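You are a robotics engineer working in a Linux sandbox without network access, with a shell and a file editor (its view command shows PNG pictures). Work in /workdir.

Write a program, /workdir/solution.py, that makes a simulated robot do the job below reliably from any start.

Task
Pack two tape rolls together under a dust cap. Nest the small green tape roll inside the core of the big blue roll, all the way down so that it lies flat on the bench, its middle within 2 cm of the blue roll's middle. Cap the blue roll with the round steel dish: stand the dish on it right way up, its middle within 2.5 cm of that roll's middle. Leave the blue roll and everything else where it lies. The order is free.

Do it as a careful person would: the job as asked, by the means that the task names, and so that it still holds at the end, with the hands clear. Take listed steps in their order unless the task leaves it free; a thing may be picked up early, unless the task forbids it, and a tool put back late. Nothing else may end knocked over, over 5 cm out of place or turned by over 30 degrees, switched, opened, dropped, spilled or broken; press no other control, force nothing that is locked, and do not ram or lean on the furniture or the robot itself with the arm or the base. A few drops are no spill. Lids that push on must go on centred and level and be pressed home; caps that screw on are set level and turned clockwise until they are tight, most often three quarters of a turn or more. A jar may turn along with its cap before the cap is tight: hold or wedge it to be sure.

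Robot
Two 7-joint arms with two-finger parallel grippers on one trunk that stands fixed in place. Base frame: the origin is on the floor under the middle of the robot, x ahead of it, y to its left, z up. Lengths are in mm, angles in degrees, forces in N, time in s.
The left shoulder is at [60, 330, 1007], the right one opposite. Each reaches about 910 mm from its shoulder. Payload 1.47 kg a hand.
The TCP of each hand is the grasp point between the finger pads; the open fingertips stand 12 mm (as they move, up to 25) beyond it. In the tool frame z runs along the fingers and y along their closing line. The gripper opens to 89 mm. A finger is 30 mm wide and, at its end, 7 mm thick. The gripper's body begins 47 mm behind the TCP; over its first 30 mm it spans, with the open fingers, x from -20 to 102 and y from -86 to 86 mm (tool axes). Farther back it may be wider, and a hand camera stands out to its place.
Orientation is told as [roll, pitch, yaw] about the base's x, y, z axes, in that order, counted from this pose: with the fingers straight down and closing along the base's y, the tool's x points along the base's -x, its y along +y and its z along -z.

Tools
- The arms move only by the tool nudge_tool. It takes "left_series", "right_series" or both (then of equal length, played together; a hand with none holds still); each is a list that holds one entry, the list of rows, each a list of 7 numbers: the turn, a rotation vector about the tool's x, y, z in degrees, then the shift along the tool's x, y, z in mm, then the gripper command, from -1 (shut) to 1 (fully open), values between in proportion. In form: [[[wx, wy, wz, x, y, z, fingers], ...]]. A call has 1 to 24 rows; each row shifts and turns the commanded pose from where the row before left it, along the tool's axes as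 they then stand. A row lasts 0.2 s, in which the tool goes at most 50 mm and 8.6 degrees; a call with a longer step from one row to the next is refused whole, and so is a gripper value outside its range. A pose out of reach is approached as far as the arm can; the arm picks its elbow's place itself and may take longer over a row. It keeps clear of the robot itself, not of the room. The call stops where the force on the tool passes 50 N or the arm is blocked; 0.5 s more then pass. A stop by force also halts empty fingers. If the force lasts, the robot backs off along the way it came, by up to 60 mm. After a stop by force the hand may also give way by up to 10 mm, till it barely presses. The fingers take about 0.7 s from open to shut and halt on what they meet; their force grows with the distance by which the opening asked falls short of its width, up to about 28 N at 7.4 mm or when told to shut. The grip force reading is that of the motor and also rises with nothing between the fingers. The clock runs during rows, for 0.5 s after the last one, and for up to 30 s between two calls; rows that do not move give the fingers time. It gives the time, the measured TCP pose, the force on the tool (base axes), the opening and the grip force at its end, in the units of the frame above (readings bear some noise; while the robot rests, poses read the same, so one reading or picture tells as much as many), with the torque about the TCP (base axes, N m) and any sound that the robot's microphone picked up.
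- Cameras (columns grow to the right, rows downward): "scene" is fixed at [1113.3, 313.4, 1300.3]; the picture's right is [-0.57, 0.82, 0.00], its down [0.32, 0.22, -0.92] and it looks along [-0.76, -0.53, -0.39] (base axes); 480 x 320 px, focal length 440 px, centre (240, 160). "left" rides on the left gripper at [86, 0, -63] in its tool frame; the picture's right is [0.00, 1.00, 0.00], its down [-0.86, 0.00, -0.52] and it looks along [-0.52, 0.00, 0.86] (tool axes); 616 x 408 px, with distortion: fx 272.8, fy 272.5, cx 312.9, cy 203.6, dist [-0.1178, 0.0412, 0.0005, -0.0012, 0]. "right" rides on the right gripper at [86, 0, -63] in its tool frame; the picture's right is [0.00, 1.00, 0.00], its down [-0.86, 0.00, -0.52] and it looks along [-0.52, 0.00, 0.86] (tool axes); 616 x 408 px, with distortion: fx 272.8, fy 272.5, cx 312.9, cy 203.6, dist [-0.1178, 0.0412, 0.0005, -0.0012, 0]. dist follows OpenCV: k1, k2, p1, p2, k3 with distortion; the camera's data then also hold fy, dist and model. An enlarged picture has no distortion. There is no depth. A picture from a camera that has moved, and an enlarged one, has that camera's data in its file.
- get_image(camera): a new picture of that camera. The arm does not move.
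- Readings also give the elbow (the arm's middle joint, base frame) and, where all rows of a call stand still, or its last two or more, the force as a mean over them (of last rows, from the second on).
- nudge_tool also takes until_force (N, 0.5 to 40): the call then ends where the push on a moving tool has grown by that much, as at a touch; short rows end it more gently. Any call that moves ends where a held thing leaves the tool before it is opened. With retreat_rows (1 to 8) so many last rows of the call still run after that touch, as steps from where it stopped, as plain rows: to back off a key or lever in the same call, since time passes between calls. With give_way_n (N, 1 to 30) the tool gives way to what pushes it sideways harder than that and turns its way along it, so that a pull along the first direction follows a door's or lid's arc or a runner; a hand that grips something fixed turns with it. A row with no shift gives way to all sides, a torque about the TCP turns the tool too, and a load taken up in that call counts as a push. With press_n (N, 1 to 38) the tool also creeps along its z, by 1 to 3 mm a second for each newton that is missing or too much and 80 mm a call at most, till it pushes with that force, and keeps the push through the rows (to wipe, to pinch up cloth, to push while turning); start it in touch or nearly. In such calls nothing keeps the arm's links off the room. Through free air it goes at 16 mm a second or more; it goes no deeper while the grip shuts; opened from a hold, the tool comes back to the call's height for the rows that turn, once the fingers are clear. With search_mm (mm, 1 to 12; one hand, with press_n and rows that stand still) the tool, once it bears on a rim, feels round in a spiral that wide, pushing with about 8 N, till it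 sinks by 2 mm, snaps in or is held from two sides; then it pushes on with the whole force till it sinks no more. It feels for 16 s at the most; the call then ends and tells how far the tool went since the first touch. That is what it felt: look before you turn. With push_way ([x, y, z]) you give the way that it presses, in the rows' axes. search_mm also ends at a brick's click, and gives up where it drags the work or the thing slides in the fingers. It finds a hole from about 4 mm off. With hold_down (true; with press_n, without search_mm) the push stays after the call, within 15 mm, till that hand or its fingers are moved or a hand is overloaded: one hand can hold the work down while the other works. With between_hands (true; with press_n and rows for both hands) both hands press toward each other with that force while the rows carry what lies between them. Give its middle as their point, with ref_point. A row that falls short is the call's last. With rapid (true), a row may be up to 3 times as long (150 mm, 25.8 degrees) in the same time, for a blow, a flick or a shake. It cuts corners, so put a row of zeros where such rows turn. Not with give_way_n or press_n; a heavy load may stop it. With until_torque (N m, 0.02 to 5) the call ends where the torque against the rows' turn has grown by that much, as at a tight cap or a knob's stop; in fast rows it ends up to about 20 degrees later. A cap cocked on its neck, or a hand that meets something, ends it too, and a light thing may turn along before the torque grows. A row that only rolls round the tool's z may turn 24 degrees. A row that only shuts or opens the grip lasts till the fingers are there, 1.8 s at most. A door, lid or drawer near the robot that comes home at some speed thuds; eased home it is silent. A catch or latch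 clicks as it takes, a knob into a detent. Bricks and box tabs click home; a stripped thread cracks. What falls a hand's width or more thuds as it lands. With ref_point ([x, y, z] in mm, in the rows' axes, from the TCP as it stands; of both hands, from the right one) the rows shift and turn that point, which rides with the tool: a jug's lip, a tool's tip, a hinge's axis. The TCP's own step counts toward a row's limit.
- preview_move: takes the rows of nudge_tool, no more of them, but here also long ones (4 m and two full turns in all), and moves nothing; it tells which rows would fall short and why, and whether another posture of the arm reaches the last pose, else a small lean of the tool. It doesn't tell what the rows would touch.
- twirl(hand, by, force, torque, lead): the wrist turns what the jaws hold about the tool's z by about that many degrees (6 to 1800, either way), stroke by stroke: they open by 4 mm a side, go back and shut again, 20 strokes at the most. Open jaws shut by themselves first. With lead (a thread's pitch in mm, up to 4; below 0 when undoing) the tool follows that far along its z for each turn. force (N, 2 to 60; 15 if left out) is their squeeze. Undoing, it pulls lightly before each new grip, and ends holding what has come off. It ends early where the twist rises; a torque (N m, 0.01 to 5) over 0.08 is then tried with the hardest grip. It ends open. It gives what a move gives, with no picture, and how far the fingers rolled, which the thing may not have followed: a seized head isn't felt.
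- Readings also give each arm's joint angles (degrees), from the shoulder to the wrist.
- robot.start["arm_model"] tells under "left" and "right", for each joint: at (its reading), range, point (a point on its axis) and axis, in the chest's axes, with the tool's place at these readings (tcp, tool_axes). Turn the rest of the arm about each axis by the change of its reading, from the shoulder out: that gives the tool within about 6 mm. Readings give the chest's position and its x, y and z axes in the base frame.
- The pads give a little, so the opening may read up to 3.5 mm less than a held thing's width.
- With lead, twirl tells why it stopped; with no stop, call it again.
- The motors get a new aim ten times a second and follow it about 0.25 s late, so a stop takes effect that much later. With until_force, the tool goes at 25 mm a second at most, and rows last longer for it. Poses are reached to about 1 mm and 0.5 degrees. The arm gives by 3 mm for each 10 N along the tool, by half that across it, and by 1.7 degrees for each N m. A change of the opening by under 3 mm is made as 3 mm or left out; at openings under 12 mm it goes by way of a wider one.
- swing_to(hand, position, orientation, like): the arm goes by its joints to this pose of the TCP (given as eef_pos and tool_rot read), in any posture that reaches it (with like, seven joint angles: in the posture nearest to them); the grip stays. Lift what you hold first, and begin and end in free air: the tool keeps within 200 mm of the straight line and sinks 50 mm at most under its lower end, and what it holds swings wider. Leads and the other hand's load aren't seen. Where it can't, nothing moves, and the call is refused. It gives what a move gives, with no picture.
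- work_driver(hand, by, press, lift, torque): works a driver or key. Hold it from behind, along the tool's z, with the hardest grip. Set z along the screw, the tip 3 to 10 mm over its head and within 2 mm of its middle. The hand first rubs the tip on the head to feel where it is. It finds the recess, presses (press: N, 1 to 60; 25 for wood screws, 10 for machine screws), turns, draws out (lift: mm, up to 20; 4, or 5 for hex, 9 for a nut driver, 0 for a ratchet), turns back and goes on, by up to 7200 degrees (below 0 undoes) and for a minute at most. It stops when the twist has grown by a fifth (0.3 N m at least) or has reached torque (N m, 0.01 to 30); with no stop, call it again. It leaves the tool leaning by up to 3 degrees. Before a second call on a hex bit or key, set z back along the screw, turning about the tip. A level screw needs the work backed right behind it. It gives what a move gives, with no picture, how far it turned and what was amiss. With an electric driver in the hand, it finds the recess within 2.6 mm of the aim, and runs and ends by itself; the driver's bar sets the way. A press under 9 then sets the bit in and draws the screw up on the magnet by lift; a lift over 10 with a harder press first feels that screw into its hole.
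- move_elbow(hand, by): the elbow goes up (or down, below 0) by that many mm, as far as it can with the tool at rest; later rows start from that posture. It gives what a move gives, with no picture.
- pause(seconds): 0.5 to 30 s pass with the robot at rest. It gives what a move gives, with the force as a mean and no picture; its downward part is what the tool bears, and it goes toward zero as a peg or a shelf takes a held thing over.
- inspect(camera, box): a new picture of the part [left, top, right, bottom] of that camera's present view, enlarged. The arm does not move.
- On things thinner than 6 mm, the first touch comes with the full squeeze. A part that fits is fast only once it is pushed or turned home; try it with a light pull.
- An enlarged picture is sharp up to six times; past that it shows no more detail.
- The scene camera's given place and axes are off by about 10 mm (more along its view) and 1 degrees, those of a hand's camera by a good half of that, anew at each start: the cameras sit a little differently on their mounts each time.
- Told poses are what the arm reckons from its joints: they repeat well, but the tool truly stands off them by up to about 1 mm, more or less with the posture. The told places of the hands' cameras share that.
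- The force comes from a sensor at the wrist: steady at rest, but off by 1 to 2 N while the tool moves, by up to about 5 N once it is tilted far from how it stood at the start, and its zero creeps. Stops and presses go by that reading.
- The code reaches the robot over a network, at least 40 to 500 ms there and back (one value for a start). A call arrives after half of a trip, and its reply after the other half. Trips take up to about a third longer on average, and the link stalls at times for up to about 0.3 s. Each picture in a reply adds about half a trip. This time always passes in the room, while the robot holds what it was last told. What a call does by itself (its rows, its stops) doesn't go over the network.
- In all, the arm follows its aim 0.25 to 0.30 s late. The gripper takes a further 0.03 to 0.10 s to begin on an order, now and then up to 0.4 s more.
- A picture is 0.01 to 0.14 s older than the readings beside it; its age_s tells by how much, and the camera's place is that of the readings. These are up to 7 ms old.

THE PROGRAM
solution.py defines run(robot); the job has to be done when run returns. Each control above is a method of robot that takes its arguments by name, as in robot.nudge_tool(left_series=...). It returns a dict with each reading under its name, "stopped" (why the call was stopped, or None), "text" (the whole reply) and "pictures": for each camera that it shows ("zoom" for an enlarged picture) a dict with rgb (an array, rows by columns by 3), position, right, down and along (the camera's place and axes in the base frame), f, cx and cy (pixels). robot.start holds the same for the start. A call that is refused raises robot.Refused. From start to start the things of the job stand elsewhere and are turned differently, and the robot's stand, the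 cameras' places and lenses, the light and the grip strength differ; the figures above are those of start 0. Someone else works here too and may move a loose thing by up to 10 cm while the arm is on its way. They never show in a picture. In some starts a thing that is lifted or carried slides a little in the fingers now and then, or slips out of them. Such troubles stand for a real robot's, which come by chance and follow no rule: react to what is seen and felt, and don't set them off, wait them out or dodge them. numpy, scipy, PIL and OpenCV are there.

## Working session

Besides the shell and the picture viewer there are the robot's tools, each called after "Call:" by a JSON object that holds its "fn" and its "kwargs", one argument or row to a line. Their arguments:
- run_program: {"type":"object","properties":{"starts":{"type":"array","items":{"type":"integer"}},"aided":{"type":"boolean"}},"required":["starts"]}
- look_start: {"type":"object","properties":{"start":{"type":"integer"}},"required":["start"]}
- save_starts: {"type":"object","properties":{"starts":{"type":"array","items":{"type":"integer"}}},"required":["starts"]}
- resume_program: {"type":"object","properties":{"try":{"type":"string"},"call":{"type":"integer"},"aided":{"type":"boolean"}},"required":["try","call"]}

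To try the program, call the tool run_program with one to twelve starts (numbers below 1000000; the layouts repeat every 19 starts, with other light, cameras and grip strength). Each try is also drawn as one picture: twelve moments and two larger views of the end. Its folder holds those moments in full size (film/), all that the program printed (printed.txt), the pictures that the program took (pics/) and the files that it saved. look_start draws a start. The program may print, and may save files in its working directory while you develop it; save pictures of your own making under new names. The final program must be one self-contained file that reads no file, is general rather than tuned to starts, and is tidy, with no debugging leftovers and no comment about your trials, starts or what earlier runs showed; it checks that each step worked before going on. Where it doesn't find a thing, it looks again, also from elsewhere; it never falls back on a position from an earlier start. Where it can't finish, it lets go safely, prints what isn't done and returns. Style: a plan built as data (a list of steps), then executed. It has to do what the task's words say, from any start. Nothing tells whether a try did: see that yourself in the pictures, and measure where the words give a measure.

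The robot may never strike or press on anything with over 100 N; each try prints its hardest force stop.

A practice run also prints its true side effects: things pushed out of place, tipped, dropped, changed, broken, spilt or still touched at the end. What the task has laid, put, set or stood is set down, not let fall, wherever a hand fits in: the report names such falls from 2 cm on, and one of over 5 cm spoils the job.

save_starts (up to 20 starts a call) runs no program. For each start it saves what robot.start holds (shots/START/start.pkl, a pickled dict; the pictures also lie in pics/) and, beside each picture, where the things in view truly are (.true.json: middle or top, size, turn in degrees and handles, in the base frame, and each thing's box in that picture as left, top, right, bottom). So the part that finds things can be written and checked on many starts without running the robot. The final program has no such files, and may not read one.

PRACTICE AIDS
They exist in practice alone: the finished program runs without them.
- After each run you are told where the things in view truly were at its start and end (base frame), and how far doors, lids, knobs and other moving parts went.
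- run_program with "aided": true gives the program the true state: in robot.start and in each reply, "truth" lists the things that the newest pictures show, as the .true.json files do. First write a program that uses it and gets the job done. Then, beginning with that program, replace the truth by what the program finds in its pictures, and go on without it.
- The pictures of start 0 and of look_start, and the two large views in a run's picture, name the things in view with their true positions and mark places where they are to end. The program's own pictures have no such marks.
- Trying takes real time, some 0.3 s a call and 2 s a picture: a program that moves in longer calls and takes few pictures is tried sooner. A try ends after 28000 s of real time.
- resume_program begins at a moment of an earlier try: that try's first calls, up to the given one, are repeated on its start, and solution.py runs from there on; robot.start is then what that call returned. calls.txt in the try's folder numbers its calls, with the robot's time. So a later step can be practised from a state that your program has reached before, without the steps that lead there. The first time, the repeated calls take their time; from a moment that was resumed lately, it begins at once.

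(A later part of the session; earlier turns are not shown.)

View /workdir/start0/pics/000_scene.png

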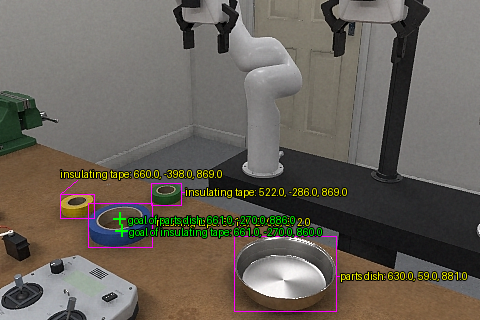

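View /workdir/start0/pics/000_left.png

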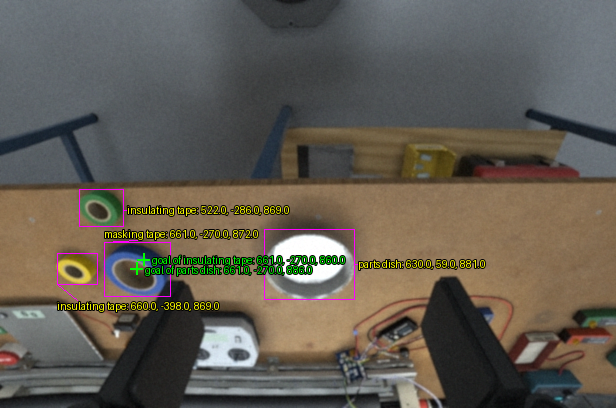

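```bash
cd /workdir; cut -c1-260 runs/003_start0/out.txt | grep -v "^       " | head -40; cat runs/003_start0/calls.txt | head -8
```

```text
1 2.0 s swing_to
2 4.2 s swing_to
3 5.4 s nudge_tool
4 5.5 s get_image
5 6.7 s nudge_tool
6 7.7 s nudge_tool
7 7.9 s get_image
8 9.4 s nudge_toolcut: runs/003_start0/out.txt: No such file or directory
```

```bash
cd /workdir; ls runs/003_start0 runs/004_start6; cut -c1-230 runs/003_start0/printed.txt | head -30; cut -c1-230 runs/004_start6/out.txt | grep -v "^       " | head -30
```

```text
runs/003_start0:
calls.txt
film
film.png
log.pkl
pics
printed.txt
solution.py

runs/004_start6:
calls.txt
film
film.png
log.pkl
out.txt
pics
printed.txt
solution.py
green by right 0
park[ -25.  -23.    0.  114.    0.   89. -150.] t 2.0 l [379.8, 480.1, 1119.5] [0.0, 0.1, 55.0] F [0.2, -0.1, 0.0] M [0.01, 0.03, 0.0] o 88.8 0.1 J [-23, -23, -2, 114, 0, 89, -150]  
       [('i', [522.0, -286.0, 869.0], 0), ('p', [630.0, 59.0, 881.0], 0), ('m', [661.0, -270.0, 872.0], 0), ('i', [660.0, -398.0, 869.0], 0)]
swing[   7.  -11.    0.  118.   -4.   64. -157.] t 4.2 r [519.4, -285.4, 1050.0] [0.0, -9.7, -14.6] F [0.1, 0.0, -0.2] M [-0.01, 0.02, 0.0] o 88.8 0.0 J [8, -11, -1, 117, -4, 64, -157]  
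       [('i', [522.0, -286.0, 869.0], 0), ('p', [630.0, 59.0, 881.0], 0), ('m', [661.0, -270.0, 872.0], 0), ('i', [660.0, -398.0, 869.0], 0)]
hover t 5.4 r [522.1, -286.4, 950.6] [-0.1, -0.2, -14.4] F [0.1, -0.1, 0.1] M [0.01, 0.02, 0.0] o 88.8 0.1 J [8, 0, -2, 120, 0, 60, -160]  
       [('i', [522.0, -286.0, 869.0], 0), ('p', [630.0, 59.0, 881.0], 0), ('m', [661.0, -270.0, 872.0], 0), ('i', [660.0, -398.0, 869.0], 0)]
 t 6.7 r [521.3, -285.8, 950.1] [-0.1, -0.3, -14.5] F [-0.1, 0.3, -0.1] M [-0.05, -0.01, 0.0] o 80.0 0.1 J [8, 0, -2, 120, 0, 60, -160]  
       [('i', [522.0, -286.0, 869.0], 0), ('p', [630.0, 59.0, 881.0], 0), ('m', [661.0, -270.0, 872.0], 0), ('i', [660.0, -398.0, 869.0], 0)]
near t 7.7 r [522.2, -285.8, 905.7] [-0.1, -0.3, -14.4] F [-0.2, 0.1, 0.0] M [-0.02, -0.04, 0.0] o 80.0 0.0 J [8, 3, -2, 124, 0, 53, -160]  
       [('i', [522.0, -286.0, 869.0], 0), ('p', [630.0, 59.0, 881.0], 0), ('m', [661.0, -270.0, 872.0], 0), ('i', [660.0, -398.0, 869.0], 0)]
down t 9.4 r [521.9, -286.6, 891.2] [0.2, 0.2, -14.5] F [-0.1, 0.2, 0.0] M [-0.03, 0.0, 0.01] o 80.0 0.1 J [8, 4, -2, 125, 1, 51, -161]  
       [('i', [522.0, -286.0, 869.0], 0), ('p', [630.0, 59.0, 881.0], 0), ('m', [661.0, -270.0, 872.0], 0), ('i', [660.0, -398.0, 869.0], 0)]
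grip t 11.5 r [522.0, -286.6, 891.5] [0.2, 0.1, -14.5] F [0.2, 0.0, -0.1] M [0.01, 0.02, 0.0] o 62.0 28.1 J [8, 4, -2, 125, 1, 51, -161]  
       [('i', [522.0, -287.0, 869.0], 0), ('p', [630.0, 59.0, 881.0], 0), ('m', [661.0, -270.0, 872.0], 0), ('i', [660.0, -398.0, 869.0], 0)]
lift t 12.9 r [521.8, -285.8, 926.5] [-0.1, 0.3, -15.0] F [0.2, 0.1, -0.7] M [-0.01, 0.04, -0.01] o 62.0 27.5 J [8, 2, -2, 122, 0, 57, -160]  
       [('i', [522.0, -286.0, 900.0], 1), ('p', [630.0, 59.0, 881.0], 0), ('m', [661.0, -270.0, 872.0], 0), ('i', [660.0, -398.0, 869.0], 0)]
carry t 15.0 r [661.4, -269.5, 926.6] [0.0, -0.4, -14.0] F [0.1, 0.1, -0.3] M [-0.02, 0.02, 0.0] o 61.6 26.5 J [7, 28, -1, 86, 0, 66, -160]  
       [('i', [661.0, -270.0, 899.0], 1), ('p', [630.0, 59.0, 881.0], 0), ('m', [661.0, -270.0, 872.0], 0), ('i', [660.0, -398.0, 869.0], 0)]
align t 16.0 r [661.2, -269.5, 920.0] [-0.1, 0.4, -14.5] F [0.2, 0.2, -0.4] M [-0.04, 0.03, 0.0] o 61.6 26.2 J [7, 28, -1, 86, 1, 66, -160]  
       [('i', [660.0, -270.0, 893.0], 0), ('p', [630.0, 59.0, 881.0], 0), ('m', [661.0, -270.0, 872.0], 0), ('i', [660.0, -398.0, 869.0], 0)]
lower t 18.3 r [660.8, -270.0, 906.0] [0.2, 0.1, -14.5] F [-0.3, 0.3, 0.5] M [-0.04, 0.0, 0.0] o 61.6 26.8 J [6, 29, -1, 88, 1, 63, -160] STOP stopped in row 7 (right hand): the force on the tool changed by as much as was asked; t
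       [('i', [660.0, -270.0, 879.0], 0), ('p', [630.0, 59.0, 881.0], 0), ('m', [661.0, -270.0, 872.0], 0), ('i', [660.0, -398.0, 869.0], 0)]
ease t 19.4 r [660.8, -270.1, 906.9] [0.2, 0.1, -14.0] F [-0.1, 0.0, -0.4] M [0.0, -0.02, 0.0] o 61.6 26.0 J [6, 29, -1, 88, 1, 63, -161]  
       [('i', [660.0, -270.0, 880.0], 0), ('p', [630.0, 59.0, 881.0], 0), ('m', [661.0, -270.0, 872.0], 0), ('i', [660.0, -398.0, 869.0], 0)]
release t 20.4 r [660.8, -270.0, 907.1] [0.2, 0.1, -14.0] F [0.1, -0.1, 0.1] M [0.01, 0.02, 0.0] o 70.4 0.0 J [6, 29, -1, 88, 1, 63, -161]  
       [('i', [659.0, -271.0, 869.0], 0), ('p', [630.0, 59.0, 881.0], 0), ('m', [661.0, -270.0, 872.0], 0), ('i', [660.0, -398.0, 869.0], 0)]
up t 21.5 r [660.6, -270.1, 950.1] [-0.1, -0.2, -14.5] F [-0.1, -0.2, -0.3] M [0.03, 0.0, 0.0] o 70.4 0.0 J [6, 27, -1, 84, 0, 69, -160]  
       [('i', [659.0, -271.0, 869.0], 0), ('p', [630.0, 59.0, 881.0], 0), ('m', [661.0, -270.0, 872.0], 0), ('i', [660.0, -398.0, 869.0], 0)]
away t 23.1 r [580.7, -270.5, 1030.5] [-0.1, -0.3, -14.4] F [0.1, 0.3, 0.4] M [-0.03, 0.02, 0.01] o 70.4 0.0 J [7, 9, 0, 96, 0, 75, -159]  
swing[  -9.   -9.    0.  120.   -0.   69. -109.] t 2.3 l [483.9, 400.2, 1004.1] [-0.1, 0.0, 80.0] F [0.2, -0.2, 0.1] M [0.03, 0.03, 0.0] o 88.8 0.1 J [-8, -9, -1, 120, 0, 68, -109]  
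 t 3.6 l [483.8, 400.3, 1004.5] [-0.1, 0.0, 80.0] F [-0.4, 0.0, 0.4] M [0.0, -0.07, 0.0] o 29.6 0.0 J [-8, -9, -1, 120, 0, 68, -109]  
near t 4.7 l [524.5, 399.8, 939.1] [0.1, 0.0, 80.0] F [-0.4, 0.1, 0.3] M [-0.02, -0.08, 0.0] o 29.6 0.1 J [-8, 2, -1, 120, 0, 59, -108]  
==== 0 17 {'name': 'parts dish', 'centre': [593.0, 388.0, 881.0], 'size': [150.0, 146.0, 42.0], 'yaw': -70.0, 'tilt': 0, 'foot_top_z': [860.0, 902.0]}
near t 8.6 l [524.0, 399.9, 939.1] [-0.1, 0.0, 80.0] F [-0.5, -0.1, 0.3] M [0.01, -0.08, 0.0] o 29.6 0.0 J [-8, 2, -1, 120, 0, 58, -108]  
down t 10.9 l [523.8, 400.2, 902.3] [0.0, 0.0, 80.1] F [-0.4, 0.6, -0.2] M [-0.08, -0.05, 0.0] o 29.6 0.1 J [-8, 4, -1, 123, 0, 52, -109]  
grip t 12.5 l [524.9, 400.7, 905.6] [-1.4, -0.1, 80.1] F [-0.8, 0.2, 4.9] M [-0.15, -0.65, 0.01] o 11.1 27.8 J [-8, 3, -1, 124, 1, 51, -109]  
lift t 14.0 l [523.4, 399.2, 946.5] [2.0, 0.0, 80.1] F [-0.2, 0.2, -3.0] M [0.01, 0.14, 0.0] o 4.4 25.8 J [-7, 2, -1, 117, -1, 62, -108]  
carry t 15.5 l [524.3, 320.8, 952.6] [-0.5, 0.3, 79.9] F [0.0, 0.2, -3.0] M [0.01, 0.17, -0.01] o 4.4 26.1 J [-3, 0, 4, 120, 0, 60, -99]  
carry t 17.3 l [524.3, 400.4, 952.1] [0.0, -0.2, 79.9] F [-0.1, -0.1, -3.0] M [0.04, 0.16, -0.01] o 4.4 26.4 J [-7, 1, -1, 119, 0, 60, -108]  
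lower t 19.3 l [524.3, 400.4, 936.3] [-0.4, -0.4, 80.0] F [0.2, 0.9, -1.5] M [-0.02, -0.11, 0.06] o 4.4 25.9 J [-7, 2, -1, 121, 0, 58, -108] STOP stopped in row 7 (left hand): the force on the tool changed by as much as was asked;
release t 20.4 l [524.0, 400.2, 935.8] [0.0, 0.0, 80.0] F [-2.3, 0.9, -0.1] M [0.0, -0.04, 0.02] o 30.4 0.7 J [-7, 2, -1, 120, 0, 58, -109]  
up t 21.3 l [524.4, 399.8, 939.5] [-0.1, 0.0, 80.0] F [-0.5, 0.1, 0.3] M [-0.02, -0.07, -0.01] o 30.0 0.1 J [-7, 2, -1, 120, 0, 58, -109]  
==== 0 9 {'name': 'parts dish', 'centre': [577.0, 393.0, 881.0], 'size': [150.0, 146.0, 42.0], 'yaw': -73.0, 'tilt': 0, 'foot_top_z': [860.0, 902.0]}
near t 22.3 l [508.1, 405.2, 939.3] [-0.2, 0.0, 80.0] F [-0.6, 0.3, 0.1] M [-0.04, -0.08, 0.0] o 30.0 0.1 J [-8, -1, -2, 123, 0, 58, -110]  
down t 25.2 l [508.6, 405.1, 899.3] [0.0, -0.2, 80.0] F [0.4, 0.4, 1.4] M [0.01, -0.05, 0.02] o 30.0 0.2 J [-8, 2, -2, 126, 0, 52, -109] STOP stopped in row 10 (left hand): the force on the tool changed by as much as was asked; th
grip t 26.9 l [510.0, 405.7, 902.6] [-1.5, -0.3, 79.9] F [-0.6, 0.2, 5.6] M [-0.25, -0.73, -0.02] o 10.7 27.9 J [-8, 1, -2, 128, 0, 50, -110]  
lift t 28.2 l [506.2, 405.2, 939.2] [1.8, 0.1, 80.4] F [-1.8, 1.1, 2.1] M [-0.05, -0.14, 0.05] o 4.0 19.7 J [-8, 0, -2, 122, -1, 60, -109]  
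carry t 29.8 l [508.9, 324.4, 943.9] [-0.3, -0.4, 80.0] F [-0.1, 2.0, 0.9] M [0.05, -0.21, 0.16] o 2.7 24.9 J [-3, -3, 3, 124, 0, 58, -99]  
carry t 31.6 l [508.3, 405.0, 943.1] [-0.3, 0.7, 79.4] F [0.1, -1.9, 1.4] M [-0.17, -0.31, -0.17] o 3.1 25.0 J [-8, -1, -2, 123, 1, 59, -111]  
lower t 32.8 l [508.5, 405.9, 943.1] [-0.4, 0.5, 79.2] F [-1.3, -0.5, 2.0] M [-0.14, -0.31, -0.1] o 3.1 25.0 J [-8, -1, -2, 123, 1, 59, -111] STOP stopped in row 3 (left hand): the force on the tool changed by as much as was asked
release t 34.3 l [508.5, 406.0, 941.9] [0.0, 0.2, 79.7] F [0.0, 0.4, 0.2] M [-0.05, 0.0, 0.0] o 30.0 0.1 J [-8, -1, -2, 122, 0, 59, -110]  
up t 35.2 l [508.0, 405.0, 940.2] [0.0, 0.2, 79.7] F [-0.1, -0.2, 0.2] M [0.03, -0.01, 0.0] o 30.0 0.0 J [-7, -1, -2, 123, 0, 58, -110]  
==== -4 9 {'name': 'parts dish', 'centre': [563.0, 394.0, 881.0], 'size': [150.0, 146.0, 42.0], 'yaw': -75.0, 'tilt': 0, 'foot_top_z': [860.0, 902.0]}
near t 36.1 l [494.5, 406.2, 938.8] [4.0, -0.2, 80.2] F [-0.2, 0.8, 0.0] M [-0.11, -0.03, 0.01] o 30.0 0.1 J [-7, -1, -2, 122, -2, 62, -108]  
down t 39.0 l [494.8, 405.4, 900.3] [4.1, 0.1, 80.3] F [-0.6, 0.9, 2.4] M [-0.06, -0.07, 0.0] o 30.0 0.1 J [-7, 2, -2, 125, -1, 56, -108] STOP stopped in row 10 (left hand): the force on the tool changed by as much as was asked; t
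grip t 40.3 l [495.3, 406.7, 903.6] [2.6, -0.1, 80.4] F [-3.3, 1.2, 6.5] M [-0.13, -0.71, 0.03] o 12.8 28.1 J [-7, 1, -2, 126, -1, 55, -108]  
lift t 41.7 l [496.3, 404.7, 941.3] [4.7, 0.1, 79.7] F [1.8, 0.2, 2.5] M [-0.12, -0.53, 0.01] o 3.6 25.8 J [-7, 0, -2, 121, -2, 64, -109]  
carry t 43.2 l [493.0, 325.8, 942.5] [4.7, -0.1, 80.0] F [0.1, 0.5, 1.7] M [-0.13, -0.29, 0.03] o 4.4 26.8 J [-2, -2, 3, 122, -1, 64, -99]  
carry t 45.0 l [494.1, 406.6, 942.7] [4.2, 0.6, 79.7] F [0.1, -2.3, 0.3] M [-0.17, -0.18, -0.17] o 4.0 26.8 J [-7, -1, -2, 121, -1, 64, -110]  
```

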